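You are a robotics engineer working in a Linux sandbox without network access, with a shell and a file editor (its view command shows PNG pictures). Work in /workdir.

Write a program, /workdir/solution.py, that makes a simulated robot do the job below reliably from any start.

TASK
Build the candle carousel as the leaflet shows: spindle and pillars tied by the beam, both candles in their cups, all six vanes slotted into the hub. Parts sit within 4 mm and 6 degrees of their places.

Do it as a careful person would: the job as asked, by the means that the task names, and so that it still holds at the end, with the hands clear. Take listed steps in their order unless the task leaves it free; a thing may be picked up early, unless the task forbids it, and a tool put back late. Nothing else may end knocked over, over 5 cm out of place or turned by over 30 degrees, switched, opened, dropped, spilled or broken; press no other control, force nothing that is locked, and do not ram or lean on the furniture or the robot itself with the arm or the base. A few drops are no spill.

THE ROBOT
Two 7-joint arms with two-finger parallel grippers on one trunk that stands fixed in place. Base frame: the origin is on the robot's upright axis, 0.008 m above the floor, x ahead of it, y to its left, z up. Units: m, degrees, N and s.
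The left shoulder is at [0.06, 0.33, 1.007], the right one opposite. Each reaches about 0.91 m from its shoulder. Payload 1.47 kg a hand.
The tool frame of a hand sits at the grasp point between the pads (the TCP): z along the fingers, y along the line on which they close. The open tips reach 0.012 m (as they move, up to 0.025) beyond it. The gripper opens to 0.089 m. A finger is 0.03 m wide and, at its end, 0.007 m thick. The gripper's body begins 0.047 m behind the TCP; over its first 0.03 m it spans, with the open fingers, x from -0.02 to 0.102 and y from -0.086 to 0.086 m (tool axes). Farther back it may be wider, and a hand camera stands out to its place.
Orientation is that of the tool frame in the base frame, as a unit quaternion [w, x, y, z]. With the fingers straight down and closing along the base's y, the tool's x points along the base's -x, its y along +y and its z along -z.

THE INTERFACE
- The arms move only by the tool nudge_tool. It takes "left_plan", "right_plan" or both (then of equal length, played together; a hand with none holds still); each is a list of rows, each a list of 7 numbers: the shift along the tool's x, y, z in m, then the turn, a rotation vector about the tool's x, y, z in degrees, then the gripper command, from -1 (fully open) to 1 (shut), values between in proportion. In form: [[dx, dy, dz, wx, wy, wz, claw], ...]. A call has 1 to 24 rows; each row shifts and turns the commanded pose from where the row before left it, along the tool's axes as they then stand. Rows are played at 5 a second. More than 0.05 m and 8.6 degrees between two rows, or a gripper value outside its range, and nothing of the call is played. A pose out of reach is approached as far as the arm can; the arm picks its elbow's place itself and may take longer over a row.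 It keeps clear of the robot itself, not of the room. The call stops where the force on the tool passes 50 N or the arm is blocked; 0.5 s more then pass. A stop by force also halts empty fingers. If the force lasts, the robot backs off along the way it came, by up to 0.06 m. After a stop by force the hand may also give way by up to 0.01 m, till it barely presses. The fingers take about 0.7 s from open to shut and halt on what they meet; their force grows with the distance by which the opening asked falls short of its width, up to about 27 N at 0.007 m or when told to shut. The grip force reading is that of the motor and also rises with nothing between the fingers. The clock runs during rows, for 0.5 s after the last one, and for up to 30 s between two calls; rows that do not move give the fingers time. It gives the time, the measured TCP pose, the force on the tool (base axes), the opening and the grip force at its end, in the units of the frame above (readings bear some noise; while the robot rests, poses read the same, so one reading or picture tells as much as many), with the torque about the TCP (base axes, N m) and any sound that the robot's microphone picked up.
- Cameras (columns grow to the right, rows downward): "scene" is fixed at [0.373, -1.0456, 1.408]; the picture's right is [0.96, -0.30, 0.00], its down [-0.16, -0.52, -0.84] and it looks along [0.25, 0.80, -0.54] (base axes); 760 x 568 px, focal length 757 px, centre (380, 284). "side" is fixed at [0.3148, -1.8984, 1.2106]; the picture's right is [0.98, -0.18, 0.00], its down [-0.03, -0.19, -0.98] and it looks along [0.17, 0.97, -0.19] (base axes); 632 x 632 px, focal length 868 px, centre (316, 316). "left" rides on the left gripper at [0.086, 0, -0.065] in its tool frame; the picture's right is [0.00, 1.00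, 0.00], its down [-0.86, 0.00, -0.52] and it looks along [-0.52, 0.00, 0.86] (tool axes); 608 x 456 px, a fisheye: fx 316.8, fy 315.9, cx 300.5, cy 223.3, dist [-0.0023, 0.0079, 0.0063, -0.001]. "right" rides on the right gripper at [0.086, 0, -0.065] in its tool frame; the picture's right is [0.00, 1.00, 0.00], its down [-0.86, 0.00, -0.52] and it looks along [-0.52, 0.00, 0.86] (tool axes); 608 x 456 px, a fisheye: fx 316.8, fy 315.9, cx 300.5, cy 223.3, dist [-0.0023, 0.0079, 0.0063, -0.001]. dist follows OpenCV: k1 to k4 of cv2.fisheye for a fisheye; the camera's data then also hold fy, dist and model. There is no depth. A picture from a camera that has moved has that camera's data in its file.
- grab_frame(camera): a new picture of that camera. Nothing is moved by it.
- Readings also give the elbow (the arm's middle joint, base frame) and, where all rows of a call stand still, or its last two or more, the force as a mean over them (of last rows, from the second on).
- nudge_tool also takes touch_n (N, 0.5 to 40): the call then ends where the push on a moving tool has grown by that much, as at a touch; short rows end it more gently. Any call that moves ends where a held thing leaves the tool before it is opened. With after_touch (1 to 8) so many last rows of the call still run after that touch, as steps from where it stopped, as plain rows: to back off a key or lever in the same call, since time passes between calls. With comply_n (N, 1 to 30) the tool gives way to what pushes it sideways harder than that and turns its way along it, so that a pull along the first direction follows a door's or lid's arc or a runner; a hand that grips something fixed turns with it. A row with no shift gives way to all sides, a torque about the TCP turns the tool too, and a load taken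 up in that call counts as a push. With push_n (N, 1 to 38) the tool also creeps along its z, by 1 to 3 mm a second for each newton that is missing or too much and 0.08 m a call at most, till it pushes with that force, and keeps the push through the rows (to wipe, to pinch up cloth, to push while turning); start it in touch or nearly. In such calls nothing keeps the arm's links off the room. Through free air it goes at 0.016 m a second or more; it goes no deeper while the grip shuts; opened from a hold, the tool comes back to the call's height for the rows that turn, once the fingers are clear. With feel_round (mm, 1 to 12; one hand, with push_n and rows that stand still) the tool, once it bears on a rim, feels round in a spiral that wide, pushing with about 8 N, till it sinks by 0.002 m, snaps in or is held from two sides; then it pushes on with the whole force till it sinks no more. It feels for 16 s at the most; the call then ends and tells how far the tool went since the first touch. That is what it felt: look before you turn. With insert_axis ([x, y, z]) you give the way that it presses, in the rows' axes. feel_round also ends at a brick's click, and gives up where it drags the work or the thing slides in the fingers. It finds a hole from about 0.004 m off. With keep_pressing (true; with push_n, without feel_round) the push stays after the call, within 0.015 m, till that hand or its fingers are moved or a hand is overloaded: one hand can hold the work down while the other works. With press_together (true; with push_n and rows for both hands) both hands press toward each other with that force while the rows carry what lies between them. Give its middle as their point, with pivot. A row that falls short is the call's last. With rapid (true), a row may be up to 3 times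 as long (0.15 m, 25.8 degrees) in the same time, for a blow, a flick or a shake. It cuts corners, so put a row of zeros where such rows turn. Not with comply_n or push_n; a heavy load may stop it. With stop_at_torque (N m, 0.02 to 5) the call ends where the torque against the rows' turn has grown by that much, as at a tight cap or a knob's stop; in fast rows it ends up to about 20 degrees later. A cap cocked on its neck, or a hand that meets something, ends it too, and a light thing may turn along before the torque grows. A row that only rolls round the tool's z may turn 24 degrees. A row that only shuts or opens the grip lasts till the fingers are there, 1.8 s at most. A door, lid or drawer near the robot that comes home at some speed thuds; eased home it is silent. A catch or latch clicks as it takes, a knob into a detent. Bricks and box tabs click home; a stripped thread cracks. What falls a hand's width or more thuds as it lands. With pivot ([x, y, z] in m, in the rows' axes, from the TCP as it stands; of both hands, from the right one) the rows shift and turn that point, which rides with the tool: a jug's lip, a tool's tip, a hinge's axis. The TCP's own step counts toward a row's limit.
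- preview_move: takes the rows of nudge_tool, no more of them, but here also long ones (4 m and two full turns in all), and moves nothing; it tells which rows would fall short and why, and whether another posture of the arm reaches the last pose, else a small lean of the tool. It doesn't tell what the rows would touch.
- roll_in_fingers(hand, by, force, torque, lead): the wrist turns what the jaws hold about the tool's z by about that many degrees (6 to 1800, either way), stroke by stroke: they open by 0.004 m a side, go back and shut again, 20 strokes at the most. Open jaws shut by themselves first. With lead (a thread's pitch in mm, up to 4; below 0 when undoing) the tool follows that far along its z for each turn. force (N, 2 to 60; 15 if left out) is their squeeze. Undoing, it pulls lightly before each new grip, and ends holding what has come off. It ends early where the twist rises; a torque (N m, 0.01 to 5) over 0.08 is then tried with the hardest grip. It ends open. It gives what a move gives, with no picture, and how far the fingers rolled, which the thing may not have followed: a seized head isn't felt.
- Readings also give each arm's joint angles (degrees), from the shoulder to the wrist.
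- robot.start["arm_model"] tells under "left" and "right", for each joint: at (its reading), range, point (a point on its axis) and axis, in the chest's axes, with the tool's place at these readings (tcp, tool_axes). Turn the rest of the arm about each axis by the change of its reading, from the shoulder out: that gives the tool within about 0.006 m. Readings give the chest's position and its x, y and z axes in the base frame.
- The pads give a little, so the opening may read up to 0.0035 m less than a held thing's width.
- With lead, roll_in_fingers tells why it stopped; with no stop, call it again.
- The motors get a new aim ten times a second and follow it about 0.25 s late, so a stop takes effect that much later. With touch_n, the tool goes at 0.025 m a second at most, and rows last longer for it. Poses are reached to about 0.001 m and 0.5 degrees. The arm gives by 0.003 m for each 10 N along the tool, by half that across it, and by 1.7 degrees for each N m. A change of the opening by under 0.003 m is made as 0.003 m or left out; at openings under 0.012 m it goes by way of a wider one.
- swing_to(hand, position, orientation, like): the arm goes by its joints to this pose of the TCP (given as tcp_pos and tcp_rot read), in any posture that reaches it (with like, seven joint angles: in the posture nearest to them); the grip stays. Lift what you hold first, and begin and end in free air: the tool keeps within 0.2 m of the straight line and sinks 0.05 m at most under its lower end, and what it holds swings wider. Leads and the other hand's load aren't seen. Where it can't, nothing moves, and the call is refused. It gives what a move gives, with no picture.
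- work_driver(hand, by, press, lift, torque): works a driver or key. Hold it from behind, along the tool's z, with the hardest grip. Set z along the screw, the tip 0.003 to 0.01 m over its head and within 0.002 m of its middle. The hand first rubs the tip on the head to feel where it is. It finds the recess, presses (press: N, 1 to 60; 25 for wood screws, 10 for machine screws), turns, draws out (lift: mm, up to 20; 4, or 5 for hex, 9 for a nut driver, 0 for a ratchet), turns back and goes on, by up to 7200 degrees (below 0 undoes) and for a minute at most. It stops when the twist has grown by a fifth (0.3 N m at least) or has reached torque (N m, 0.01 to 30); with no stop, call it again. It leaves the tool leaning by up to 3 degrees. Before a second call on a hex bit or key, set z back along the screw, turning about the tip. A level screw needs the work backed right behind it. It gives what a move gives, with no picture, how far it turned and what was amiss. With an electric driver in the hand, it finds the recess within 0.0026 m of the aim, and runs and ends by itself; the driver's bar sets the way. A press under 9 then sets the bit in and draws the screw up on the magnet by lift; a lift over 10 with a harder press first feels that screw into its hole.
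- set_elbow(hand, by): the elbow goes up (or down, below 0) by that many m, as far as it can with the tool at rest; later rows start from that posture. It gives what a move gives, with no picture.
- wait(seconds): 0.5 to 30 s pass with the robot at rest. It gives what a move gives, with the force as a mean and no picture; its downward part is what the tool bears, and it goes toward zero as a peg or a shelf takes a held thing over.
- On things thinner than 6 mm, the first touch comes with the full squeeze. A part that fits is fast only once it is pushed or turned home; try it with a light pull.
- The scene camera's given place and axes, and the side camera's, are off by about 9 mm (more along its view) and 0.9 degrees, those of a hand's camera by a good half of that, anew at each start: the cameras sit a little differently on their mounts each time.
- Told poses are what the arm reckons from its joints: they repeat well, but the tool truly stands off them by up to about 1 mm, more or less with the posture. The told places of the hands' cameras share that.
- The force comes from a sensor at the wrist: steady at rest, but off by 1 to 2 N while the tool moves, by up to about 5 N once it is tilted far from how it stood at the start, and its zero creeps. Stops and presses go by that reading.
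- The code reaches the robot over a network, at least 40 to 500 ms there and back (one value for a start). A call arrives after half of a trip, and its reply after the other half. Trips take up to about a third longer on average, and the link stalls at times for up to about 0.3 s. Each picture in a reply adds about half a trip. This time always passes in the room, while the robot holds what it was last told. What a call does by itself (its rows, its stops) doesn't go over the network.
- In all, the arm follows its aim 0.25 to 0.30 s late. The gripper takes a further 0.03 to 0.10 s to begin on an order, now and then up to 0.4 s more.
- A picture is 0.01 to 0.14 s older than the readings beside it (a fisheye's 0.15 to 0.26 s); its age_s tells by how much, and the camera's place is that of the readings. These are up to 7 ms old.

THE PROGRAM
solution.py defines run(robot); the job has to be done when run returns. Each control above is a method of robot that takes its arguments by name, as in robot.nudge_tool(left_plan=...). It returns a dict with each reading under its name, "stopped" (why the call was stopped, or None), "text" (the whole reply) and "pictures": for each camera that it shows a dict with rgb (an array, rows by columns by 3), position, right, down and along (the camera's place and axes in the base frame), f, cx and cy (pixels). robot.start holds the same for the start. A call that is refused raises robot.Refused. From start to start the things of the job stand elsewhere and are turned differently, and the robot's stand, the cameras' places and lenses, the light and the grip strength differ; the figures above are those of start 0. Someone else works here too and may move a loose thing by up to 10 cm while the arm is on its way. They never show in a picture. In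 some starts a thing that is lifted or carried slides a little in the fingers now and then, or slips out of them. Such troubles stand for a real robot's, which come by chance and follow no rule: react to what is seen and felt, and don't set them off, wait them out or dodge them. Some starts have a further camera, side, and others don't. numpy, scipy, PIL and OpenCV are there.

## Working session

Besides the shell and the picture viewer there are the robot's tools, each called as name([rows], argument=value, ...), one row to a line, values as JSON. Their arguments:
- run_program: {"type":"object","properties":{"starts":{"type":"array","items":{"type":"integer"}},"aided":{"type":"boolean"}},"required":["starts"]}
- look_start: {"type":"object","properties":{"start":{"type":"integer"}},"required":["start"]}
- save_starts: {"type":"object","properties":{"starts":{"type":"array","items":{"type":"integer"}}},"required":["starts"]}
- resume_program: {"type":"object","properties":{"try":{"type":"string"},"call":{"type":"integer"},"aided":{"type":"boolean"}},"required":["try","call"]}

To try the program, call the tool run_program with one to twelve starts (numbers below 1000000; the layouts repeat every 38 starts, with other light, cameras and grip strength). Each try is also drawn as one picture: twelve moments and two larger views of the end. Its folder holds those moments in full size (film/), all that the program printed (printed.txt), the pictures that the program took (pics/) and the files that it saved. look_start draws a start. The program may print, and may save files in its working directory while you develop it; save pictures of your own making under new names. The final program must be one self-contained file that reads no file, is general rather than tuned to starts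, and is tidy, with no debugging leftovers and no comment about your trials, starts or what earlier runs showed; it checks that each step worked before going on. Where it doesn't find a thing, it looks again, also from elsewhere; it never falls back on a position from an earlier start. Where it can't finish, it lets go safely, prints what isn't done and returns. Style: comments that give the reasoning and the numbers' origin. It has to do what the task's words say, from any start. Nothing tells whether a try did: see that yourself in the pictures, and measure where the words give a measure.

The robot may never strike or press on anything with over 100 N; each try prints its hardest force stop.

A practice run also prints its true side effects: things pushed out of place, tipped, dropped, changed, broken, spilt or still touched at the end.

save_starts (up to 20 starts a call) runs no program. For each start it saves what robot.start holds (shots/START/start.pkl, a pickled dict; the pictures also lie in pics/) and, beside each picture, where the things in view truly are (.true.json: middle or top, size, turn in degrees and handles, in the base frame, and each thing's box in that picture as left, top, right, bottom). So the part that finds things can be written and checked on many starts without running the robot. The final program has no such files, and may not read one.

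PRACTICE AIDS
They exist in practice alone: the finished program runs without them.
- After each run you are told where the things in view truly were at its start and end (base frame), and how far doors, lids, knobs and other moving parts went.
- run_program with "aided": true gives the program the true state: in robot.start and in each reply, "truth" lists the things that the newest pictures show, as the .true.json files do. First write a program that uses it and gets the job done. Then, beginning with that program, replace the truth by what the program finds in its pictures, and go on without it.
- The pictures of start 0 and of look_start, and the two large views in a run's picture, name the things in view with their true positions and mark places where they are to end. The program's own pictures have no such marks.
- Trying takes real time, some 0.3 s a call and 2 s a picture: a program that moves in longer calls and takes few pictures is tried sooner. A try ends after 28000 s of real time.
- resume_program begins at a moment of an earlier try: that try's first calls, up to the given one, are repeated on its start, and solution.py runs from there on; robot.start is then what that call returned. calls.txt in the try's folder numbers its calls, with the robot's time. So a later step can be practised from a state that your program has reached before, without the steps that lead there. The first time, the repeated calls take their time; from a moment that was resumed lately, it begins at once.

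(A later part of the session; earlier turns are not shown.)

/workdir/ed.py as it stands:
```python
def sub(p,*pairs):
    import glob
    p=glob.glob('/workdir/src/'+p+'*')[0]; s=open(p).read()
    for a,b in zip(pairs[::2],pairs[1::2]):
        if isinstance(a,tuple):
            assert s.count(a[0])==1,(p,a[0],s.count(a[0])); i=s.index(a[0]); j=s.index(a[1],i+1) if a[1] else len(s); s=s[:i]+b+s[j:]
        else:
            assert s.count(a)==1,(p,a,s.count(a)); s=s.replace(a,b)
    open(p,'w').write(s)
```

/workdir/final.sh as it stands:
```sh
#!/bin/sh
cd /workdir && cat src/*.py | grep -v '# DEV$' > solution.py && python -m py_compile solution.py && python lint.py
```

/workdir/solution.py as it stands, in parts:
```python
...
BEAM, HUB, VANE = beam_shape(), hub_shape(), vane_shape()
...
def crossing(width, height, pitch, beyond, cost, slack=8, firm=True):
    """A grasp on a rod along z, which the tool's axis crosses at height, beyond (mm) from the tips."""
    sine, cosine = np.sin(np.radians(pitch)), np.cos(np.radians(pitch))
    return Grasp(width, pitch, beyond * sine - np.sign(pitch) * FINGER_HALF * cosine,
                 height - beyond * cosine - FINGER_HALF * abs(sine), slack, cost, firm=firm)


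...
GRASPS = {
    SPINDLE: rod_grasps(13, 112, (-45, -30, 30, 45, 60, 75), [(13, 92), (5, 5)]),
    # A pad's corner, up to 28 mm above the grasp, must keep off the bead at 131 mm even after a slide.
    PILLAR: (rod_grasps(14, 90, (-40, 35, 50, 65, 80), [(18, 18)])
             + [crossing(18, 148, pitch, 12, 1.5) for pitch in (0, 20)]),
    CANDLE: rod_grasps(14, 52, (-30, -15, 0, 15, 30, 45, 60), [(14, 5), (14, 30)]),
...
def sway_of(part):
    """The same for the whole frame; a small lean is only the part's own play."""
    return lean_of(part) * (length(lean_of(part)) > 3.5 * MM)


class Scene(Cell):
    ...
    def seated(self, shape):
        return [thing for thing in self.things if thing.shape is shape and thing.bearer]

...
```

```bash
cd /workdir && cat src/j_job.py
```

```text
# ======================================================================================
# The job
# ======================================================================================

def ring(radius, z, x=0):
    return [(x * X + radius * heading(angle) + z * Z) * MM for angle in range(0, 360, 90)]


# A joint is made by lowering a part through depth (mm), onto what is named. sights are the
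# points around it, in the part's frame, that a camera has to see.
Joint = collections.namedtuple('Joint', 'onto depth sights')
JOINTS = {
    SPINDLE: [Joint('bearing', 18, ring(7, 4))],
    PILLAR: [Joint('socket', 13, ring(9, 4))],
    CANDLE: [Joint('cup', 13.5, ring(11, 4))],
    BEAM: [Joint('needle', 12, ring(8, -6)),
           Joint('pegs', PEG, ring(13, -4, -SOCKET_SPAN) + ring(13, -4, SOCKET_SPAN))],
    HUB: [Joint('needle', HUB_HOLE, ring(8, -6))],
    VANE: [Joint('slot', 2 * VANE_HALF, ring(11, -2, -5))],
}
HOVER = 8        # mm above a joint's mouth at which the part is looked at
TOUCH = 2.5      # N: above the noise of a moving tool, and too little to shift a part in the fingers
HEAVY = 1.7      # N: a part weighs 0.7 N at most, a plank in which it may stick over 2 N
PATIENCE = 8     # tries after which a step is given up


def grip_doubt(part):
    """Flat pads leave a part free to slide and to swivel between them, and no more."""
    return doubt((2.5, 0.3, 2.5), (0.4, 3, 0.4), inverse(part.pose))


class Job(Planner):
    def __init__(self, robot):
        super().__init__(robot)
        self.errands = {}    # the posture that an arm is working toward

    # ---- taking and leaving ----

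    def approach(self, part, arm, grasp, stop):
        """Put the open fingers round a part, after a last look at it from close by."""
        part.pose = part.pose @ inverse(part.place) @ stop.pose
        self.errands = {arm: stop.angles}
        self.clear_away(self.other(arm))
        arm.set_gap(grasp.gap)
        self.travel(arm, stop.pose @ grasp.pose @ shift(z=-STAND_OFF), stop.angles)
        views = self.look(arm)
        arm.tare = arm.weight    # the sensor's zero shifts with the hand's tilt
        if part.bearer:
            self.measure(views)
            share, _ = agreement(views, part.bearer, self.things)
        else:
            share, _ = refine(views, part, self.things, level_doubt(part, (2, 2, 0.2), (0.02, 0.02, 1.5)), 16)
        log('pre-grasp', part.shape.name, round(share, 2), mmdeg(inverse(stop.pose) @ part.place))  # DEV
        snap(views, [part], self.things)  # DEV
        if share < SURE * (0.6 if part.bearer else 1) or apart(stop.pose, part.place)[0] > 10 * MM:
            raise Mishap(f'the {part.shape.name} is not where it was')
        goal = part.place @ grasp.pose @ inverse(arm.error.pose)
        near, nearer = goal @ raised(-35), goal @ raised(-4)
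        if arm.play(arm.line(near, 5) + arm.line(nearer, 5, near) + arm.line(goal, 1.5, nearer), touch_n=4):
            # Round a lying part, the lower finger may reach the table a little early.
            if apart(goal, arm.pose)[0] > 5 * MM:
                raise Mishap(f'the fingers met something on their way to the {part.shape.name}')

    def take_hold(self, part, arm, grasp, stop):
        self.approach(part, arm, grasp, stop)
        arm.set_gap(0)
        log('gap', arm.gap, arm.force)  # DEV
        if not grasp.width - 3.5 < arm.gap < grasp.width + 1.5:
            gap = arm.gap
            arm.set_gap(max(grasp.gap, gap + 6))
            raise Mishap(f'the fingers shut to {gap:.1f} mm on the {part.shape.name}')

    def pick(self, carry):
        part, arm, grasp = carry.part, carry.arm, carry.grasp
        self.take_hold(part, arm, grasp, carry.start)
        part.pose, part.holder = inverse(grasp.pose), arm
        arm.load, arm.grasp, arm.astray, start = part, grasp, False, arm.aim
        try:
            fumble(self, arm)  # DEV
            arm.move(lifted(start, 45 * MM), 5)
            log('weight', round(arm.weight - arm.tare, 1))  # DEV
            if arm.weight - arm.tare > HEAVY:
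                raise Mishap(f'something came up with the {part.shape.name}')
        except Mishap:
            # What is still in the fingers goes back down where it came from.
            if arm.load:
                arm.glide(start, 1.5, touch_n=TOUCH + min(max(arm.weight - arm.tare, 0), 5))
                self.let_go(arm)
            raise

    def let_go(self, arm, bearer=None):
        part, arm.load = arm.load, None
        part.pose = inverse(bearer.place) @ part.place if bearer else part.place
        part.holder, part.bearer = None, bearer
        arm.set_gap(arm.grasp.gap)
        if bearer and part.shape in RODS:
            self.shed(arm, part)
        self.back_off(arm)

    def shed(self, arm, rod):
        """A seated rod may cling to a pad, and would come out with the hand. It then leans by
        over 3 degrees with the opened finger; a new grip sets it upright and may free it."""
        seated = rod.pose
        for _ in range(5):
            share, _ = refine(self.look(*self.arms), rod, self.things, doubt(0.4, (1, 1, 0.01)), 24)
            lean, rod.pose = angle_between(rod.pose[:3, 2], Z), seated
            log('shed', rod.shape.name, round(share, 2), round(lean, 1))  # DEV
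            if share > SURE and lean < 2.5:
                return
            arm.set_gap(0)
            arm.set_gap(arm.grasp.gap)

    @staticmethod
    def back_off(arm):
        arm.play([arm.aim @ raised(-back) for back in (3, 7, 13, 22, 36, 55)])

    def clear_away(self, arm):
        """Park an arm, and before it the other one if that bars its way."""
        if not self.route(arm, arm.perch, arm.parked):
            self.park(self.other(arm))
        self.park(arm)

    def set_down(self, carry):
        """Lower the held part till it touches, and let go of it."""
        arm, goal = carry.arm, carry.end.pose @ inverse(carry.part.pose)
        self.errands = {arm: carry.end.angles}
        self.travel(arm, lifted(goal, (90 if arm.astray else 30) * MM), carry.end.angles)
        arm.glide(lifted(goal, -20 * MM), 1.4, touch_n=TOUCH)
        log('put down', (arm.pose - goal)[:3, 3] * 1e3)  # DEV
        self.let_go(arm)

    def lay_over(self, carry):
        self.set_down(carry)
        part = carry.part
        part.pose = carry.end.pose
        spread = level_doubt(part, (3, 3, 0.2), (0.02, 0.02, 4))
        if refine(self.look(carry.arm), part, self.things, spread, 30)[0] < SURE:
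            raise Mishap(f'the {part.shape.name} did not stay as it was put down')

    # ---- making a joint ----

    def target(self, carry, joint):
        """The part's pose with the joint made, going by the latest fit."""
        pose = self.bearer_for(carry.part.shape).place @ carry.way
        if joint.onto == 'needle':
            pose[:3, 3] = apply(self.seated(SPINDLE)[0].place, SPINDLE_LENGTH * MM * Z) - joint.depth * MM * Z
        if joint.onto == 'pegs':
            a, b = (apply(pillar.place, PILLAR_LENGTH * MM * Z) for pillar in self.seated(PILLAR))
            pose = frame((a + b) / 2 - joint.depth * MM * Z, Z, (b - a) * np.sign((b - a) @ pose[:3, 0]))
        return pose

    def watch(self, carry, joint):
        """Views of a joint: two from the free hand, square to each other, and the holder's own."""
        arm, watcher = carry.arm, self.other(carry.arm)
        watcher.set_gap(min(watcher.asked_gap, 30))
        target = self.target(carry, joint)
        points = np.vstack([apply(pose, joint.sights) for pose in (carry.part.place, target @ raised(joint.depth))])
        covers = [(thing.shape, thing.place) for thing in (*self.things, arm.hand)]
        # The watcher also keeps clear of where the holder goes next.
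        goal = target @ inverse(carry.part.pose)
        rivals = [arm.angles, *arm.solve(np.array([goal, goal @ shift(z=-STAND_OFF)]), arm.angles)[0]]
        views = []

        def dislike(sights):
            taken = [unit((view.camera[:3, 3] - points.mean(0))[:2]) for view in views]
            return steepness(sights) + sum(6 * (unit(sights[:, :2]) @ old) ** 4 for old in taken)

        for _ in range(2):
            pose, angles = self.vantage(watcher, points, dislike, covers, rivals)
            if pose is None:
                break
            log('watch', ((pose @ watcher.mount.pose)[:3, 3] - points.mean(0)) * 1e3, angles.round())  # DEV
            if apart(pose, watcher.pose)[0] > 1 * MM:
                self.travel(watcher, pose, angles)
            views += self.look(watcher)
        return views + self.look(arm)

    def lower(self, arm, target, joint):
        """Lower the held part toward target till it touches; returns how many mm it is short."""
        def station(height):
            # The hand turns only in steps of about 0.8 degrees, so its turn is taken as it is read.
            reach = (arm.load.place - arm.pose)[:3, 3]
            return shift(*apply(target, height * MM * Z) - reach - arm.aim[:3, 3]) @ arm.aim

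        arm.move(station(joint.depth + HOVER - 1), 5)
        # A stop comes 0.25 s late, so the rows are short at the mouth and at the bottom.
        heights = np.r_[joint.depth + np.array([4, 2, 1, 0, -1, -2]),
                        np.linspace(joint.depth - 4, 2.5, int(joint.depth / 3.5)), np.arange(1.2, -4, -1.2)]
        arm.play([station(height) for height in heights], touch_n=TOUCH)
        short = (arm.pose - station(0))[:3, 3] @ target[:3, 2] / MM
        log('peck', arm.load.shape.name, self.aside, 'left', round(short, 1), 'of', joint.depth, ((arm.pose - station(short))[:3, 3] @ target[:3, :2]) * 1e3)  # DEV
        return short

    def see_held(self, views, part):
        """Fit the held part and the carousel to the views; returns whether the part shows."""
        self.measure(views, part, grip_doubt(part))
        return agreement(views, part, self.things)[0] > SURE

    def find_held(self, views, part):
        """The same, and if the part doesn't show there, for one that has slid a long way."""
        before = part.pose
        if not self.see_held(views, part):
            part.pose = before
            for times, reach in ((5, 70), (2, 30)):
                Fit(views, {part: times ** 2 * grip_doubt(part)}, self.things).hunt(part, [part], reach)
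            if not self.see_held(views, part):
                part.pose, part.holder.astray = before, True
                raise Mishap(f'the {part.shape.name} has shifted in the fingers')

    def glance(self, part):
        """Whether the held part shows about where it was in the fingers, from where the hands are.
        Two views are too few to trust a fit that says otherwise."""
        before = part.pose
        if self.see_held(self.look(*self.arms), part) and apart(before, part.pose)[0] < 2 * MM:
            return True
        part.pose = before
        return False

    def is_made(self, carry, joint):
        """Whether the joint looks made; a part that gives way in the fingers only feels so."""
        def fits():
            off = inverse(self.target(carry, joint)) @ carry.part.place
            log('made?', mmdeg(off))  # DEV
            return max(length(off[:2, 3]), off[2, 3]) < 3 * MM and angle_between(off[:3, 2], Z) < 7

        if not (self.glance(carry.part) and fits()):
            self.find_held(self.watch(carry, joint), carry.part)
        return fits()

    def join(self, carry, joint):
        """Line the held part up by sight and lower it, till it goes in.

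        The arm lands about 0.3 mm off its aim, which is all the play that a joint has, so it may
        take several tries. They spread out in a sunflower pattern, in case the views mislead,
        and more so along the pads, which is the way that the holder's own camera sees least well.
        """
        arm, part = carry.arm, carry.part
        near = False
        for tries in range(32):
            # The base stays put under a touch on the rim, but all that stands on it shifts a little.
            if not (near and tries % 4 and (part.shape in RODS or self.glance(part))):
                self.find_held(self.watch(carry, joint), part)
            aside = np.array([0.26, 0.19, 0]) * MM * np.sqrt(tries) * heading(137.5 * tries)
            target = self.target(carry, joint) @ shift(*aside)
            self.aside = mmdeg(inverse(self.target(carry, joint)) @ target)[:2]  # DEV
            hover = target @ raised(joint.depth + HOVER) @ inverse(arm.error.pose @ part.pose)
            distance, angle = apart(hover, arm.pose)
            if self.clearances(arm, (target @ inverse(part.pose))[None], arm.angles[None], arm.gap).min() < -2 * MM:
                arm.astray = True
                raise Mishap(f'the {part.shape.name} has slid so that the fingers are in its way')
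            log('correction', mmdeg(inverse(arm.pose @ part.pose) @ hover @ part.pose))  # DEV
            if angle > 0.8:
                arm.move(hover, 3)
            near = distance < 10 * MM and angle < 6
            if near and self.lower(arm, target, joint) < 2.5 and self.is_made(carry, joint):
                return
            arm.move(hover, 3)
        raise Mishap(f'the {part.shape.name} did not go onto the {joint.onto}')

    def seat(self, carry):
        arm, part = carry.arm, carry.part
        self.errands = {arm: carry.end.angles}
        first = JOINTS[part.shape][0]
        hover = self.target(carry, first) @ raised(first.depth + HOVER) @ inverse(part.pose)
        self.travel(arm, lifted(hover, 30 * MM), carry.end.angles)
        if arm.glide(hover, 3, touch_n=TOUCH):
            arm.move(lifted(arm.aim, HOVER * MM), 3)
        for joint in JOINTS[part.shape]:
            self.join(carry, joint)
        self.let_go(arm, self.bearer_for(part.shape))
        self.confirm(self.look(*self.arms), part, SEAT_DOUBT / 2)
        if not part.bearer:
            raise Mishap(f'the {part.shape.name} does not seem to sit right')

    # ---- turning the hub ----

    def stroke_toward(self, angles):
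        """The easiest stroke by one of angles, or else part of the way; or None."""
        return next(filter(None, (self.stroke(np.divide(angles, parts)) for parts in (1, 2, 3))), None)

    def turn_hub(self, stroke):
        """Turn the hub by a vane, which also brings a leaning frame upright."""
        if not stroke:
            raise Mishap('no hand can turn the hub')
        _, vane, arm, grasp, stop, angle = stroke
        log('TURN', arm.name, round(stroke[0], 2), grasp.pitch, round(angle))  # DEV
        hub = self.seated(HUB)[0]
        before = bearing(hub.pose[:, 0])
        self.take_hold(vane, arm, grasp, stop)
        angle += wrap(before - bearing(hub.pose[:, 0]))
        seat = self.base.pose @ SEATS[HUB][0]
        upright = seat @ inverse(self.base.pose @ swayed(HUB, SEATS[HUB][0], self.sway))
        # The joints lag unevenly; at 2 degrees a row the tool keeps to the arc.
        arc = [self.about_spindle(part_way) @ upright for part_way in np.linspace(0, angle, 2 + int(abs(angle) / 2))]
        start, rows = arm.aim, arm.line(upright @ arm.aim, 1.5)
        for stretch in np.array_split(arc, 1 + len(arc) // 12):
            stopped, rows = arm.play(rows + list(stretch @ start), touch_n=6), []
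            if stopped or arm.contorted():
                break
        log('turned', stopped, arm.force, self.sway * 1e3)  # DEV
        arm.set_gap(grasp.gap)
        self.back_off(arm)
        if stopped:
            raise Mishap(stopped)
        hub.pose = inverse(self.base.pose) @ stretch[-1] @ hub.place
        self.measure(self.look(arm))

    def askew(self):
        """The turn that brings two vanes over the beam, as the leaflet shows them from above."""
        return wrap(-bearing(self.seated(HUB)[0].pose[:, 0]), 60)

    def offer_slot(self):
        """The slots for the next vane, with the hub turned till one of them is easy to reach.

        The first three vanes go into every other slot, as in the leaflet; that keeps the hub level.
        """
        slots = self.free_seats(VANE)
        threes = [[slot for slot in SEATS[VANE][k::2] if any(slot is free for free in slots)] for k in (0, 1)]
        if 0 < len(threes[0]) != len(threes[1]) > 0:
            slots = min(threes, key=len)
        for _ in range(4):
            now = self.direct(self.at_hand(VANE), slots)
            anyhow = self.direct_anywhere()
            if not self.seated(VANE) or not anyhow or (now and now.cost < anyhow.cost + 0.8):
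                break
            turns = [wrap(bearing(anyhow.way[:, 0]) - bearing(slot[:, 0])) for slot in slots]
            least = min(turns, key=abs)
            # Within 20 degrees of the best side a slot is as good as there.
            stroke = self.stroke_toward([angle - np.clip(angle / 2, -20, 20)
                                         for angle in turns if abs(angle) < abs(least) + 45])
            if not stroke:
                return self.free_seats(VANE)
            self.turn_hub(stroke)
        return slots

    def direct_anywhere(self):
        """The easiest Carry of a vane if a free slot faced any way wanted."""
        things = self.things
        self.things = [thing for thing in things if thing not in self.seated(VANE)]
        carry = self.direct(self.at_hand(VANE), [spin @ SEATS[VANE][0] for spin in ROUND])
        self.things = things
        return carry

    # ---- the steps ----

    def at_hand(self, shape):
        """The loose parts to choose from; one that is held or lies on the base comes first."""
        parts = self.loose(shape)
        return ([part for part in parts if part.holder]
                or [part for part in parts if length((part.place - self.base.pose)[:2, 3]) < BASE.extent[0]] or parts)

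    def add(self, shape):
        """Bring a part of that shape into its seat, or a carry nearer to it."""
        parts = self.at_hand(shape)
        if not parts:
            raise Mishap(f'no loose {shape.name} was found')
        if self.bears_more(shape):
            raise Mishap(f'the {shape.name} cannot be put in under what is built')
        for arm in self.arms:
            if arm.load and arm.load.shape is not shape:
                self.unload(arm)
        if shape is VANE:
            ways = self.offer_slot()
        else:
            # The far seat first, while nothing stands in front of it.
            seat = max(self.free_seats(shape), key=lambda pose: (self.base.pose @ pose)[0, 3])
            ways = [seat @ spin for spin in SPINS[shape]]
        carry = self.direct(parts, ways)
        if not carry or carry.cost > 2 * DETOUR:
            anywhere = [spin @ SEATS[VANE][0] for spin in ROUND] if shape is VANE else ways
            detour = next(filter(None, (self.indirect(part, anywhere) for part in parts)), None)
            if not carry or (detour and detour.cost + DETOUR < carry.cost):
                carry = detour
        # If no chain of carries is in sight, the part may lie better once it is put down anew.
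        carry = carry or next(filter(None, map(self.indirect, parts)), None)
        if not carry:
            raise Mishap(f'no hand can take the {shape.name} where it lies')
        log('PLAN', shape.name, carry.arm.name, round(carry.cost, 2), carry.grasp.pitch, carry.start.angles.round(), carry.way is not None, carry.end.angles.round())  # DEV
        if carry.part.holder:
            self.clear_away(self.other(carry.arm))
        else:
            self.pick(carry)
        if carry.way is None:
            self.lay_over(carry)
        else:
            self.seat(carry)

    def withdraw(self):
        """Take both hands up out of the work and park them."""
        self.things = [thing for thing in self.things if not thing.holder or thing.holder.load is thing]
        for arm in self.arms:
            if arm.load:
                arm.glide(lifted(arm.aim, 30 * MM), 5)
            elif self.clearances(arm, arm.pose[None], arm.angles[None], arm.gap).min() < 15 * MM:
                self.back_off(arm)
        for arm in sorted(self.arms, key=lambda arm: bool(arm.load)):
            if arm.load and arm.astray:
                self.unload(arm)
            self.clear_away(arm)

    def unload(self, arm):
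        carry = self.indirect(arm.load)
        if not carry:
            raise Mishap(f'there is no place to put the {arm.load.shape.name} down')
        self.set_down(carry)

    def undone(self):
        """What is still to do, in order: for each step its name, and what does it or part of it."""
        steps = [(f'{shape.name} {number + 1} of {len(seats)}', functools.partial(self.add, shape))
                 for shape, seats in SEATS.items() for number in range(len(self.seated(shape)), len(seats))]
        if self.seated(VANE) and self.sway.any():
            steps.insert(0, ('setting the frame upright', lambda: self.turn_hub(self.stroke([0]))))
        if self.seated(VANE) and abs(self.askew()) > 2.5:
            steps.append(('turning two vanes over the beam', lambda: self.turn_hub(self.stroke_toward([self.askew()]))))
        return steps

    def look_over(self):
        self.withdraw()
        self.survey()

    def attempt(self, name, step):
        """Whether a step ran to its end. If it didn't, the postures that it led to are shunned."""
        self.errands = {}
        try:
            step()
        except (Mishap, self.robot.Refused, ValueError) as mishap:    # the last from a fit that degenerates
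            log('MISHAP', name, mishap)  # DEV
            print(f'{name}: {mishap}')
            for arm, posture in self.errands.items():
                self.setbacks[arm].append(posture)
            return False
        return True

    def build(self):
        """Work through the steps. After a mishap, and before ending, all is looked over anew."""
        for arm in self.arms:
            arm.glide(lifted(arm.pose, max(arm.shoulder[2] + 0.1 - arm.pose[2, 3], 0)), 40)
        tries, lost = collections.Counter(), True
        while True:
            if lost or not self.undone():
                seen = any(self.attempt('looking', self.look_over) for _ in range(PATIENCE))
                if not seen or not self.undone():
                    return
            name, step = self.undone()[0]
            tries[name] += 1
            if tries[name] > PATIENCE:
                return
            lost = not self.attempt(name, step)
            for arm in self.arms:
                # After every third try, what is still held is put down to be taken anew.
                arm.astray |= tries[name] % 3 == 0

    def leave(self):
        """Put down what is still held, and take the hands away."""
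        self.attempt('leaving', self.withdraw)
        for arm in self.arms:
            if arm.load:
                self.attempt('leaving', functools.partial(self.unload, arm))
                self.attempt('leaving', self.withdraw)


def run(robot):
    job = Job(robot)
    try:
        job.build()
    finally:
        job.leave()
        undone = [name for name, _ in job.undone()]
        print('Not done: ' + ', '.join(undone) + '.' if undone else 'The carousel is built.')
```

```bash
cd /workdir && ls; ls -d runs/050* runs/*/ 2>/dev/null | tail -15; cat lg.sh
```

```text
__pycache__
build.sh
dev.py
e1.py
ed.py
ex10.py
ex11.py
ex12.py
ex13.py
ex14.py
ex15.py
ex5.py
ex6.py
ex7.py
ex8.py
ex9.py
final.sh
fum.py
hd.py
lg.sh
lint.py
m.jpg
mont.py
o1.txt
o2.txt
old
one.py
pics
pk.py
pk2.py
q6.py
rp.py
runs
shots
sl.py
sn.py
solution.py
src
st.py
start0
t10.py
t11.py
t12.py
t13.py
t14.py
t15.py
t16.py
t17.py
t18.py
t19.py
t20.py
t21.py
t22.py
t30.py
t31.py
t32.py
t33.py
t34.py
t35.py
t36.py
t37.py
t38.py
t39.py
t40.py
t41.py
t42.py
t43.py
t44.py
t45.py
t46.py
t47.py
t48.py
t49.py
t5.py
t50.py
t51.py
t6.py
t7.py
t8.py
t9.py
tap.py
tp.py
truth.py
v
runs/050_start198/
runs/050_start199
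runs/050_start199/
runs/050_start200
runs/050_start200/
runs/050_start201
runs/050_start201/
runs/050_start202
runs/050_start202/
runs/050_start203
runs/050_start203/
runs/050_start204
runs/050_start204/
runs/050_start205
runs/050_start205/
#!/bin/sh
# lg.sh RUN a b [pattern]
awk -F'[][ ]' -v a=$2 -v b=$3 '$2>=a && $2<=b' /workdir/runs/$1/log.txt | grep -E "${4:-.}" | grep -v -E "${5:-cand |seat\?|seat!|errors|shares}" | sed -E 's/ +/ /g; s/\[ /[/g' | cut -c1-${W:-190}
```

```bash
cd /workdir && grep -hE "seat\? (hub|beam)" runs/050_start198/log.txt | sed -E 's/ +/ /g; s/\[ /[/g' | cut -c1-150 | tail -24; echo; echo "other runs with nonzero sway in surveys:"; for f in runs/0[34]*/log.txt runs/050*/log.txt; do grep -hE "seat\? (hub|beam)" $f | sed -E 's/ +/ /g; s/\[ /[/g' | awk -v f=$f '$4>0.5 && $0 !~ /\[-?0\. -?0\. -?0\.\]$/ {print f, $0}' ; done | grep -v start198 | cut -c1-170 | head -40
```

```text
[27 40s] seat? hub 0.04 [0.41 -3.26 0.57 0.2 1.82 -0. ] [-0. -0. 0.]
[27 40s] seat? beam 0.0 [-0.41 -0.67 0.21 -0. -0.02 0.15] [-0. -0. 0.]
[660 1235s] seat? hub 0.73 [8.46 2.89 -1.95 -1.05 2.35 0.02] [-1.12 -9.71 0. ]
[660 1235s] seat? beam 0.64 [-0.11 2.76 1.2 -0.39 -0.13 2.98] [-1.12 -9.71 0. ]
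[693 1295s] seat? hub 0.71 [1.64 4.97 -0.31 -2.44 -0.05 -0. ] [-2.84 -5.21 0. ]
[693 1295s] seat? beam 0.81 [2.12 3.25 1.12 -0.18 0.17 0.75] [-2.84 -5.21 0. ]
[730 1354s] seat? hub 0.72 [2.73 3.85 0.52 -1.75 0.74 0.01] [-4.58 -4.85 0. ]
[730 1354s] seat? beam 0.9 [3.09 3.91 0.21 0.1 0.03 -0.15] [-4.58 -4.85 0. ]
[771 1424s] seat? hub 0.74 [1.91 5.14 -1.19 -0.91 0.54 0. ] [-2.45 -5.74 0. ]
[771 1424s] seat? beam 0.71 [1.63 4.47 -0.31 -0.32 -0.25 -0.04] [-2.45 -5.74 0. ]
[804 1484s] seat? hub 0.69 [0.92 4.99 -1.18 -1.75 0.43 0.01] [-2.49 -4.88 0. ]
[804 1484s] seat? beam 0.87 [1.8 4. -0.29 -0.11 -0.17 0.03] [-2.49 -4.88 0. ]
[841 1544s] seat? hub 0.74 [2.06 2.87 -0.13 -0.79 0.39 0. ] [-3.18 -4. 0. ]
[841 1544s] seat? beam 0.9 [2.09 3.13 0.1 0.16 0.01 -0.04] [-3.18 -4. 0. ]
[882 1614s] seat? hub 0.75 [8.26 3.42 -2.42 -0.97 1.81 0.02] [-0.46 -10.14 0. ]
[882 1614s] seat? beam 0.67 [0.04 4.96 0.44 -0.05 0.04 1.55] [-0.46 -10.14 0. ]
[915 1672s] seat? hub 0.69 [4.71 0.14 -0.22 -1.43 0.93 0.01] [-3.28 -5.11 0. ]
[915 1672s] seat? beam 0.8 [2.35 4.08 -0.78 -0.12 -0.38 -0.32] [-3.28 -5.11 0. ]
[951 1732s] seat? hub 0.71 [2.37 4.47 0.17 -1.7 0.69 0.01] [-4.02 -4.67 0. ]
[951 1732s] seat? beam 0.93 [2.94 3.52 0.11 0.1 0.01 -0.09] [-4.02 -4.67 0. ]

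other runs with nonzero sway in surveys:
runs/030_start100/log.txt [749 1389s] seat? hub 0.78 [-8.39 2.64 -0.53 -0.84 0.6 0. ] [9.33 -5.97 0. ]
runs/030_start100/log.txt [749 1389s] seat? beam 0.9 [-6.56 4.22 -0. -0.14 0.13 -0.16] [9.33 -5.97 0. ]
runs/030_start100/log.txt [841 1542s] seat? hub 0.8 [1.4 4.72 0.31 -0.74 2.9 0.02] [1.58 -4.9 0. ]
runs/030_start100/log.txt [841 1542s] seat? beam 0.92 [-0.65 3.67 -0.05 -0.2 0.09 -0.18] [1.58 -4.9 0. ]
runs/030_start108/log.txt [691 1307s] seat? hub 0.75 [3.67 3.16 -2.08 -3.46 0.87 0.03] [-0.32 -4.21 0. ]
runs/030_start108/log.txt [691 1307s] seat? beam 0.88 [0.51 3.36 -0.09 0.01 0.16 0.31] [-0.32 -4.21 0. ]
runs/032_start109/log.txt [266 505s] seat? hub 0.0 [1.45 -1.83 -0.06 -0.28 1.9 0. ] [0.97 10.49 0. ]
runs/032_start109/log.txt [266 505s] seat? beam 0.05 [-2.28 -1.97 0.49 0.06 -0.31 -2.57] [0.97 10.49 0. ]
runs/032_start109/log.txt [458 841s] seat? hub 0.06 [-0.99 -2.01 -0.37 0.93 1.7 -0.01] [1.3 10.46 0. ]
runs/032_start109/log.txt [458 841s] seat? beam 0.0 [0.04 -1.44 -0.09 0.02 -0.04 0.01] [1.3 10.46 0. ]
runs/032_start109/log.txt [559 1003s] seat? hub 0.02 [-0.99 3.63 0.09 -1.96 2.76 0.05] [0.73 10.78 0. ]
runs/032_start109/log.txt [559 1003s] seat? beam 0.01 [-0.29 0.6 -0.21 -0.01 -0.04 -0.12] [0.73 10.78 0. ]
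runs/032_start109/log.txt [671 1194s] seat? hub 0.0 [0.65 0.27 -0.08 0.06 -0.5 0. ] [1.25 10.65 0. ]
runs/032_start109/log.txt [671 1194s] seat? beam 0.03 [-1.29 -0.45 0.2 -0.03 -0.3 -1.46] [1.25 10.65 0. ]
runs/032_start109/log.txt [763 1339s] seat? hub 0.06 [-1.09 -2.05 -0.09 2. 1.16 -0.02] [1.29 10.32 0. ]
runs/032_start109/log.txt [763 1339s] seat? beam 0.0 [0.04 0.13 0.04 -0.01 0. 0.33] [1.29 10.32 0. ]
runs/032_start109/log.txt [849 1478s] seat? hub 0.01 [-0.53 -1.05 0.47 -0.13 -0.35 -0. ] [0.8 11.08 0. ]
runs/032_start109/log.txt [849 1478s] seat? beam 0.01 [0.31 1.28 -0.3 -0.02 0.15 -0.26] [0.8 11.08 0. ]
runs/032_start109/log.txt [925 1622s] seat? hub 0.0 [1.4 1.29 -0.1 -0.31 -0.49 -0. ] [0.6 10.43 0. ]
runs/032_start109/log.txt [925 1622s] seat? beam 0.06 [-0.99 -5.1 1.69 0.06 -0.36 -0.77] [0.6 10.43 0. ]
runs/032_start109/log.txt [1166 1970s] seat? hub 0.04 [0.4 0.62 0.17 0.76 0.16 -0. ] [-2.13 10.67 0. ]
runs/032_start109/log.txt [1166 1970s] seat? beam 0.0 [0.11 -0.24 0.03 -0. 0.01 0.27] [-2.13 10.67 0. ]
runs/032_start109/log.txt [1505 2428s] seat? hub 0.02 [-2.74 -0.72 0.19 -0.09 0.07 0. ] [-6.92 9.59 0. ]
runs/032_start109/log.txt [1505 2428s] seat? beam 0.02 [0.08 2.01 -0.22 -0.02 0.28 0.43] [-6.92 9.59 0. ]
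runs/032_start112/log.txt [663 1320s] seat? hub 0.69 [5.73 1.78 0.13 -0.54 1.82 0.01] [-2.46 -6.29 0. ]
runs/032_start112/log.txt [663 1320s] seat? beam 0.77 [2.11 4.44 0.12 -0.13 -0.25 0.32] [-2.46 -6.29 0. ]
runs/032_start113/log.txt [697 1233s] seat? hub 0.73 [0.32 2.29 -0.23 -0.63 0.13 0. ] [-1.33 -3.44 0. ]
runs/032_start113/log.txt [697 1233s] seat? beam 0.88 [0.35 2.64 -0.4 0.15 -0.03 -0.19] [-1.33 -3.44 0. ]
runs/032_start115/log.txt [675 1348s] seat? hub 0.69 [0.96 -3.63 0.24 0.83 0.51 -0. ] [-0.38 4.22 0. ]
runs/032_start115/log.txt [675 1348s] seat? beam 0.83 [-0.22 -2.49 0.36 0.32 0.52 -0.75] [-0.38 4.22 0. ]
runs/032_start116/log.txt [609 1132s] seat? hub 0.36 [4.71 -4.81 -0.74 -0.23 0.74 0. ] [-2.49 14.97 0. ]
runs/032_start116/log.txt [609 1132s] seat? beam 0.49 [1.85 -10.1 -0.33 -0.19 0.18 1.06] [-2.49 14.97 0. ]
runs/032_start117/log.txt [617 1233s] seat? hub 0.68 [3.38 -3.19 -0.74 2.28 1.23 -0.02] [-3.88 4.4 0. ]
runs/032_start117/log.txt [617 1233s] seat? beam 0.9 [3.12 -3.47 -0.63 0.31 0.16 -0.09] [-3.88 4.4 0. ]
runs/036_start109/log.txt [28 458s] seat? hub 0.04 [0.36 0.6 -0.63 3. -0.72 0.02] [1.14 10.54 0. ]
runs/036_start109/log.txt [28 458s] seat? beam 0.01 [-0.02 1.24 0.16 -0.04 0.04 -1. ] [1.14 10.54 0. ]
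runs/036_start109/log.txt [54 516s] seat? hub 0.03 [-0.24 -1.15 0.38 1.33 0.37 -0. ] [1.14 10.47 0. ]
runs/036_start109/log.txt [54 516s] seat? beam 0.02 [-0.21 1.53 -0.24 -0.02 0.08 -0.41] [1.14 10.47 0. ]
runs/037_start123/log.txt [670 1322s] seat? hub 0.72 [1.63 -2.06 -0.38 0.64 1.65 -0.01] [-3.88 1.04 0. ]
runs/037_start123/log.txt [670 1322s] seat? beam 0.83 [2.07 -0.71 -0.03 0.04 0.34 -0.11] [-3.88 1.04 0. ]
```

```bash
cd /workdir && python - <<'E'
from ed import sub
sub('h_', """        self.sway *= len(self.seated(BEAM))
""", """        # The thin spindle alone can mislead, so what rides on it has to lean as well.
        riders = self.seated(BEAM) and self.seated(BEAM) + self.seated(HUB)
        self.sway *= bool(riders) and all(sway_of(part).any() for part in riders)
""",
"before that part is judged. The spindle shows best whether the frame leans.", "before that part is judged. The spindle tells first whether the frame may lean.")
E
./final.sh && wc -l solution.py && grep -n "slack\|firm" solution.py | head -30; grep -n -i "DEV\|log(\|snap(\|fumble\|start [0-9]\|trial" solution.py | head
```

```text
unused globals ['run']
unused attrs set()
crossing default never overridden slack
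crossing default never overridden firm
probes default never overridden count
unused def run
waypoints default never overridden count
vantage default never overridden distances
free_spots default never overridden count
lines 2410 long []
2410 solution.py
533:    pitch of 0 the middle of their ends, lies at (x, z). They open by slack a side to get there.
536:    def __init__(self, width, pitch, x, z, slack, cost=0.0, turned=np.eye(4), firm=True):
540:        self.width, self.gap, self.cost, self.firm = width, width + 2 * slack, cost, firm
543:def crossing(width, height, pitch, beyond, cost, slack=8, firm=True):
547:                 height - beyond * cosine - FINGER_HALF * abs(sine), slack, cost, firm=firm)
558:            + [Grasp(thick, pitch, way * along, -5.5, 3, 4.0, turn(Y, -90 * way), firm=False)
572:    return (slab_grasps(24, 2, 0) + [Grasp(24, 0, x, 2, 3, 4.0, firm=False) for x in (-60, 60)]
573:            + [Grasp(BEAM_HEIGHT, pitch, x, 12.5, 5, 1 + abs(x) / 20, on_side, firm=False)
581:    return (slab_grasps(2 * HUB_FLAT, 3, 30) + [Grasp(HUB_HEIGHT, 0, 0, 30, 5, 4.0, on_edge, firm=False)]
582:            + [Grasp(60, pitch, (pitch - 50) / 3, 3, 6, 1.0, side, firm=False)
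598:                            1.0 + abs(roll - 34) / 30, turn(X, roll) @ turn(Z, end), firm=False))
872:        firmness = block_diag(*(np.linalg.inv(self.doubts[placed]) for placed in loose))
876:                normal = firmness.copy()
877:                push = -firmness @ np.concatenate([untwist(inverse(self.priors[placed]) @ placed.pose)
1759:            self.confirm(self.look(arm), part, doubt((2, 2, 4), 3))
1796:    def confirm(self, views, part, spread):
1880:        return stop if grasp.firm else stop._replace(cost=np.inf), inverse(bearer) @ stop.pose
1887:                if grasp.firm and grasp.cost + start.cost < least:
2216:        self.confirm(self.look(*self.arms), part, SEAT_DOUBT / 2)
282:    logs = np.log(cv2.GaussianBlur(rgb.astype(np.float32), (0, 0), 0.7) + 6)
```

```bash
cd /workdir && sed -n 520,625p solution.py; grep -n "def probes" -A3 solution.py; grep -n "probes(" solution.py; grep -n "waypoints(" solution.py; grep -n "vantage(" solution.py;  grep -n "free_spots(" solution.py
```

```text
    CANDLE: [shift(y=side * CUP_SPAN * MM) @ raised(20.3) for side in (-1, 1)],
    BEAM: [raised(174.6)],
    HUB: [raised(NEEDLE_TIP - HUB_HOLE)],
    VANE: [turn(Z, 60 * k) @ shift(x=25.85 * MM) @ raised(16.1) for k in range(6)],
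}
# The turns about its upright axis with which a part may go into its seat.
SPINS = {SPINDLE: ROUND, PILLAR: ROUND, CANDLE: ROUND, BEAM: ROUND[::12], HUB: ROUND, VANE: ROUND[:1]}


class Grasp:
    """The tool's pose on a part, the fingers closing along the part's y on width (mm).

    The tool points down, leaning toward +x by pitch. The fingers' lowest corner, or for a
    pitch of 0 the middle of their ends, lies at (x, z). They open by slack a side to get there.
    """

    def __init__(self, width, pitch, x, z, slack, cost=0.0, turned=np.eye(4), firm=True):
        tip = finger_root(width) + FINGER_LENGTH
        self.pose = (turned @ shift(x * MM, 0, z * MM) @ turn(Y, -pitch) @ DOWN
                     @ shift(np.sign(pitch) * FINGER_HALF * MM, 0, -tip * MM))
        self.width, self.gap, self.cost, self.firm = width, width + 2 * slack, cost, firm


def crossing(width, height, pitch, beyond, cost, slack=8, firm=True):
    """A grasp on a rod along z, which the tool's axis crosses at height, beyond (mm) from the tips."""
    sine, cosine = np.sin(np.radians(pitch)), np.cos(np.radians(pitch))
    return Grasp(width, pitch, beyond * sine - np.sign(pitch) * FINGER_HALF * cosine,
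                 height - beyond * cosine - FINGER_HALF * abs(sine), slack, cost, firm=firm)


def rod_grasps(width, height, pitches, ends):
    """Deep grasps, and shallow ones whose tips end 5.5 mm past the axis, for a rod that lies.
    The loose grasps, also at the (width, height) of ends, fetch one that has rolled far off or
    against something."""
    shallow = [(pitch, (5.5 - FINGER_HALF * np.cos(np.radians(pitch))) / abs(np.sin(np.radians(pitch))))
               for pitch in (-60, -45, 45, 60, 75, 90)]
    return ([crossing(width, height, pitch, 12, 0.4 * (pitch < 0)) for pitch in pitches]
            + [crossing(width, height, pitch, beyond, 2.0 - abs(pitch) / 90) for pitch, beyond in shallow]
            + [Grasp(thick, pitch, way * along, -5.5, 3, 4.0, turn(Y, -90 * way), firm=False)
               for thick, along in [(width, height), *ends] for way in (-1, 1) for pitch in (0, 40)])


def slab_grasps(width, lowest, turned):
    """Grasps on a flat part, with the pads' patch about its middle."""
    return [Grasp(width, pitch, np.sign(pitch) * (abs(pitch) - 45) / 3.5, lowest, 7,
                  (abs(pitch) / 70) ** 2 + 0.3 * (pitch < 0), turn(Z, turned))
            for pitch in (-35, -20, 0, 20, 35, 50, 62)]


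def beam_grasps():
    """The loose grasps take a fallen beam by an end, or on its side by the top of its broad faces."""
    on_side = inverse(shift(0, BEAM_HEIGHT / 2 * MM, 12 * MM) @ turn(X, 90))
    return (slab_grasps(24, 2, 0) + [Grasp(24, 0, x, 2, 3, 4.0, firm=False) for x in (-60, 60)]
            + [Grasp(BEAM_HEIGHT, pitch, x, 12.5, 5, 1 + abs(x) / 20, on_side, firm=False)
               for pitch, x in ((-30, -8), (0, 0), (30, 8), (0, -60), (0, 60))])


def hub_grasps():
    """The loose grasps are for a fallen hub. Across two corners it is turned over, a quarter
    turn at a time; by its faces it is fetched, standing on edge, from where it has rolled."""
    on_edge = inverse(shift(0, -HUB_HEIGHT / 2 * MM) @ turn(Z, 90) @ RESTS[HUB][2][0])
    return (slab_grasps(2 * HUB_FLAT, 3, 30) + [Grasp(HUB_HEIGHT, 0, 0, 30, 5, 4.0, on_edge, firm=False)]
            + [Grasp(60, pitch, (pitch - 50) / 3, 3, 6, 1.0, side, firm=False)
               for pitch in (30, 45, 60) for side, _ in RESTS[HUB][:2]])


def vane_grasps():
    """A finger is wider than a vane's root, so only its corner dips in between hub and blade,
    with the camera over the tenon. The loose grasps pinch a lying vane by its root's edges."""
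    grasps = []
    for z, pitches, cost in ((-3.5, (35, 42, 50, 58), 0.0), (-1.0, (24, 32, 40, 50, 58), 0.8)):
        for pitch in pitches:
            slope = np.tan(np.radians(pitch))
            nearest, farthest = (6.6 - z) / slope, 21.8 - (5.5 - z) * slope
            grasps.append(Grasp(2 * VANE_HALF, pitch, -(nearest + farthest) / 2, z, 3,
                                cost + ((pitch - 40) / 30) ** 2, turn(Z, 180)))
    for roll, pitch, end in itertools.product((18, 34, 50), (-25, 0, 25, 45), (0, 180)):
        grasps.append(Grasp(15.5, pitch, (11 if pitch else 8) * np.cos(np.radians(end)), -5.5, 7,
                            1.0 + abs(roll - 34) / 30, turn(X, roll) @ turn(Z, end), firm=False))
    return grasps


GRASPS = {
    SPINDLE: rod_grasps(13, 112, (-45, -30, 30, 45, 60, 75), [(13, 92), (5, 5)]),
    # A pad's corner, up to 28 mm above the grasp, must keep off the bead at 131 mm even after a slide.
    PILLAR: (rod_grasps(14, 90, (-40, 35, 50, 65, 80), [(18, 18)])
             + [crossing(18, 148, pitch, 12, 1.5) for pitch in (0, 20)]),
    CANDLE: rod_grasps(14, 52, (-30, -15, 0, 15, 30, 45, 60), [(14, 5), (14, 30)]),
    BEAM: beam_grasps(), HUB: hub_grasps(), VANE: vane_grasps(),
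}
HANDLES = GRASPS[VANE][:4]


# ======================================================================================
# Seeing: fitting shapes to the edges in the hand cameras' pictures
# ======================================================================================

class Placed:
    """A pose that a fit may adjust."""

    def __init__(self, pose):
        self.pose = pose


class Thing(Placed):
    """A shape with a pose: in the tool frame of the arm that holds it, in the frame of the
1014:def probes(shape, rest, count=40):
1015-    """(point, paint, weight): within a resting shape a paint counts for it, beside it against it."""
1016-    for paint, (inside, outside, halo) in cloud(shape).items():
1017-        inside, outside = apply(rest, inside), apply(rest, outside)
974:            marks = list(probes(shape, rest))
1014:def probes(shape, rest, count=40):
1375:    def waypoints(self, arm, goal, angles, count=40):
1405:        nodes = np.vstack([arm.angles, angles, self.waypoints(arm, goal, angles)])
1475:    def vantage(self, arm, points, dislike, covers=(), rivals=(), distances=(0.16, 0.2, 0.25, 0.32)):
1756:        pose, angles = self.vantage(arm, points, steepness, covers, [self.other(arm).angles])
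2119:            pose, angles = self.vantage(watcher, points, dislike, covers, rivals)
1894:    def free_spots(self, part, count=2):
1913:                for spot in self.free_spots(part) for rest, period in LAYOVERS[part.shape]
```

```bash
cd /workdir && python - <<'E'
from ed import sub
sub('c_', "def crossing(width, height, pitch, beyond, cost, slack=8, firm=True):", "def crossing(width, height, pitch, beyond, cost):",
 "abs(sine), slack, cost, firm=firm)", "abs(sine), 8, cost)")
E
./final.sh && cp solution.py old/final_051.py && python -c "
import solution as s
print({k.name:len(v) for k,v in s.GRASPS.items()})" && sed -n 1,60p solution.py
```

```text
unused globals ['run']
unused attrs set()
probes default never overridden count
unused def run
waypoints default never overridden count
vantage default never overridden distances
free_spots default never overridden count
lines 2410 long []
{'spindle': 24, 'pillar': 21, 'candle': 25, 'beam': 14, 'hub': 14, 'vane': 33}
"""Builds the candle carousel in the leaflet's order: spindle, pillars, candles, beam, hub, vanes.

Every part has a small model. The hand cameras find the parts by their paint, and then fit the
models' edges to the pictures. The joints have less play than the arms have error, so one hand
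holds each part just over its seat while the other looks at it from two sides; it is lowered by
touch, and let go only when it both feels and looks home. Whatever goes amiss (a part that was
moved, has slid or has fallen) ends the step; the table is then looked over anew, and the work
goes on from what is found there.
"""

import collections
import contextlib
import functools
import itertools

import cv2
import numpy as np
from scipy.linalg import block_diag
from scipy.sparse.csgraph import dijkstra
from scipy.spatial import cKDTree
from scipy.spatial.distance import cdist
from scipy.spatial.transform import Rotation

MM = 0.001
X, Y, Z = np.eye(3)


# ======================================================================================
# Poses: 4 x 4 matrices, metres and degrees
# ======================================================================================

def shift(x=0.0, y=0.0, z=0.0):
    pose = np.eye(4)
    pose[:3, 3] = x, y, z
    return pose


def turn(axis, degrees):
    pose = np.eye(4)
    pose[:3, :3] = cv2.Rodrigues(np.radians(degrees) * np.asarray(axis, float))[0]
    return pose


def frame(origin, z_axis, x_hint):
    """The pose at origin with that z axis, and its x axis as near to x_hint as can be."""
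    z_axis = unit(z_axis)
    y_axis = unit(np.cross(z_axis, x_hint))
    pose = shift(*origin)
    pose[:3, :3] = np.column_stack([np.cross(y_axis, z_axis), y_axis, z_axis])
    return pose


def twist(vector):
    """The pose made by a shift (m) and a rotation vector (radians)."""
    pose = shift(*vector[:3])
    pose[:3, :3] = cv2.Rodrigues(np.array(vector[3:], float))[0]
    return pose


def untwist(pose):
```

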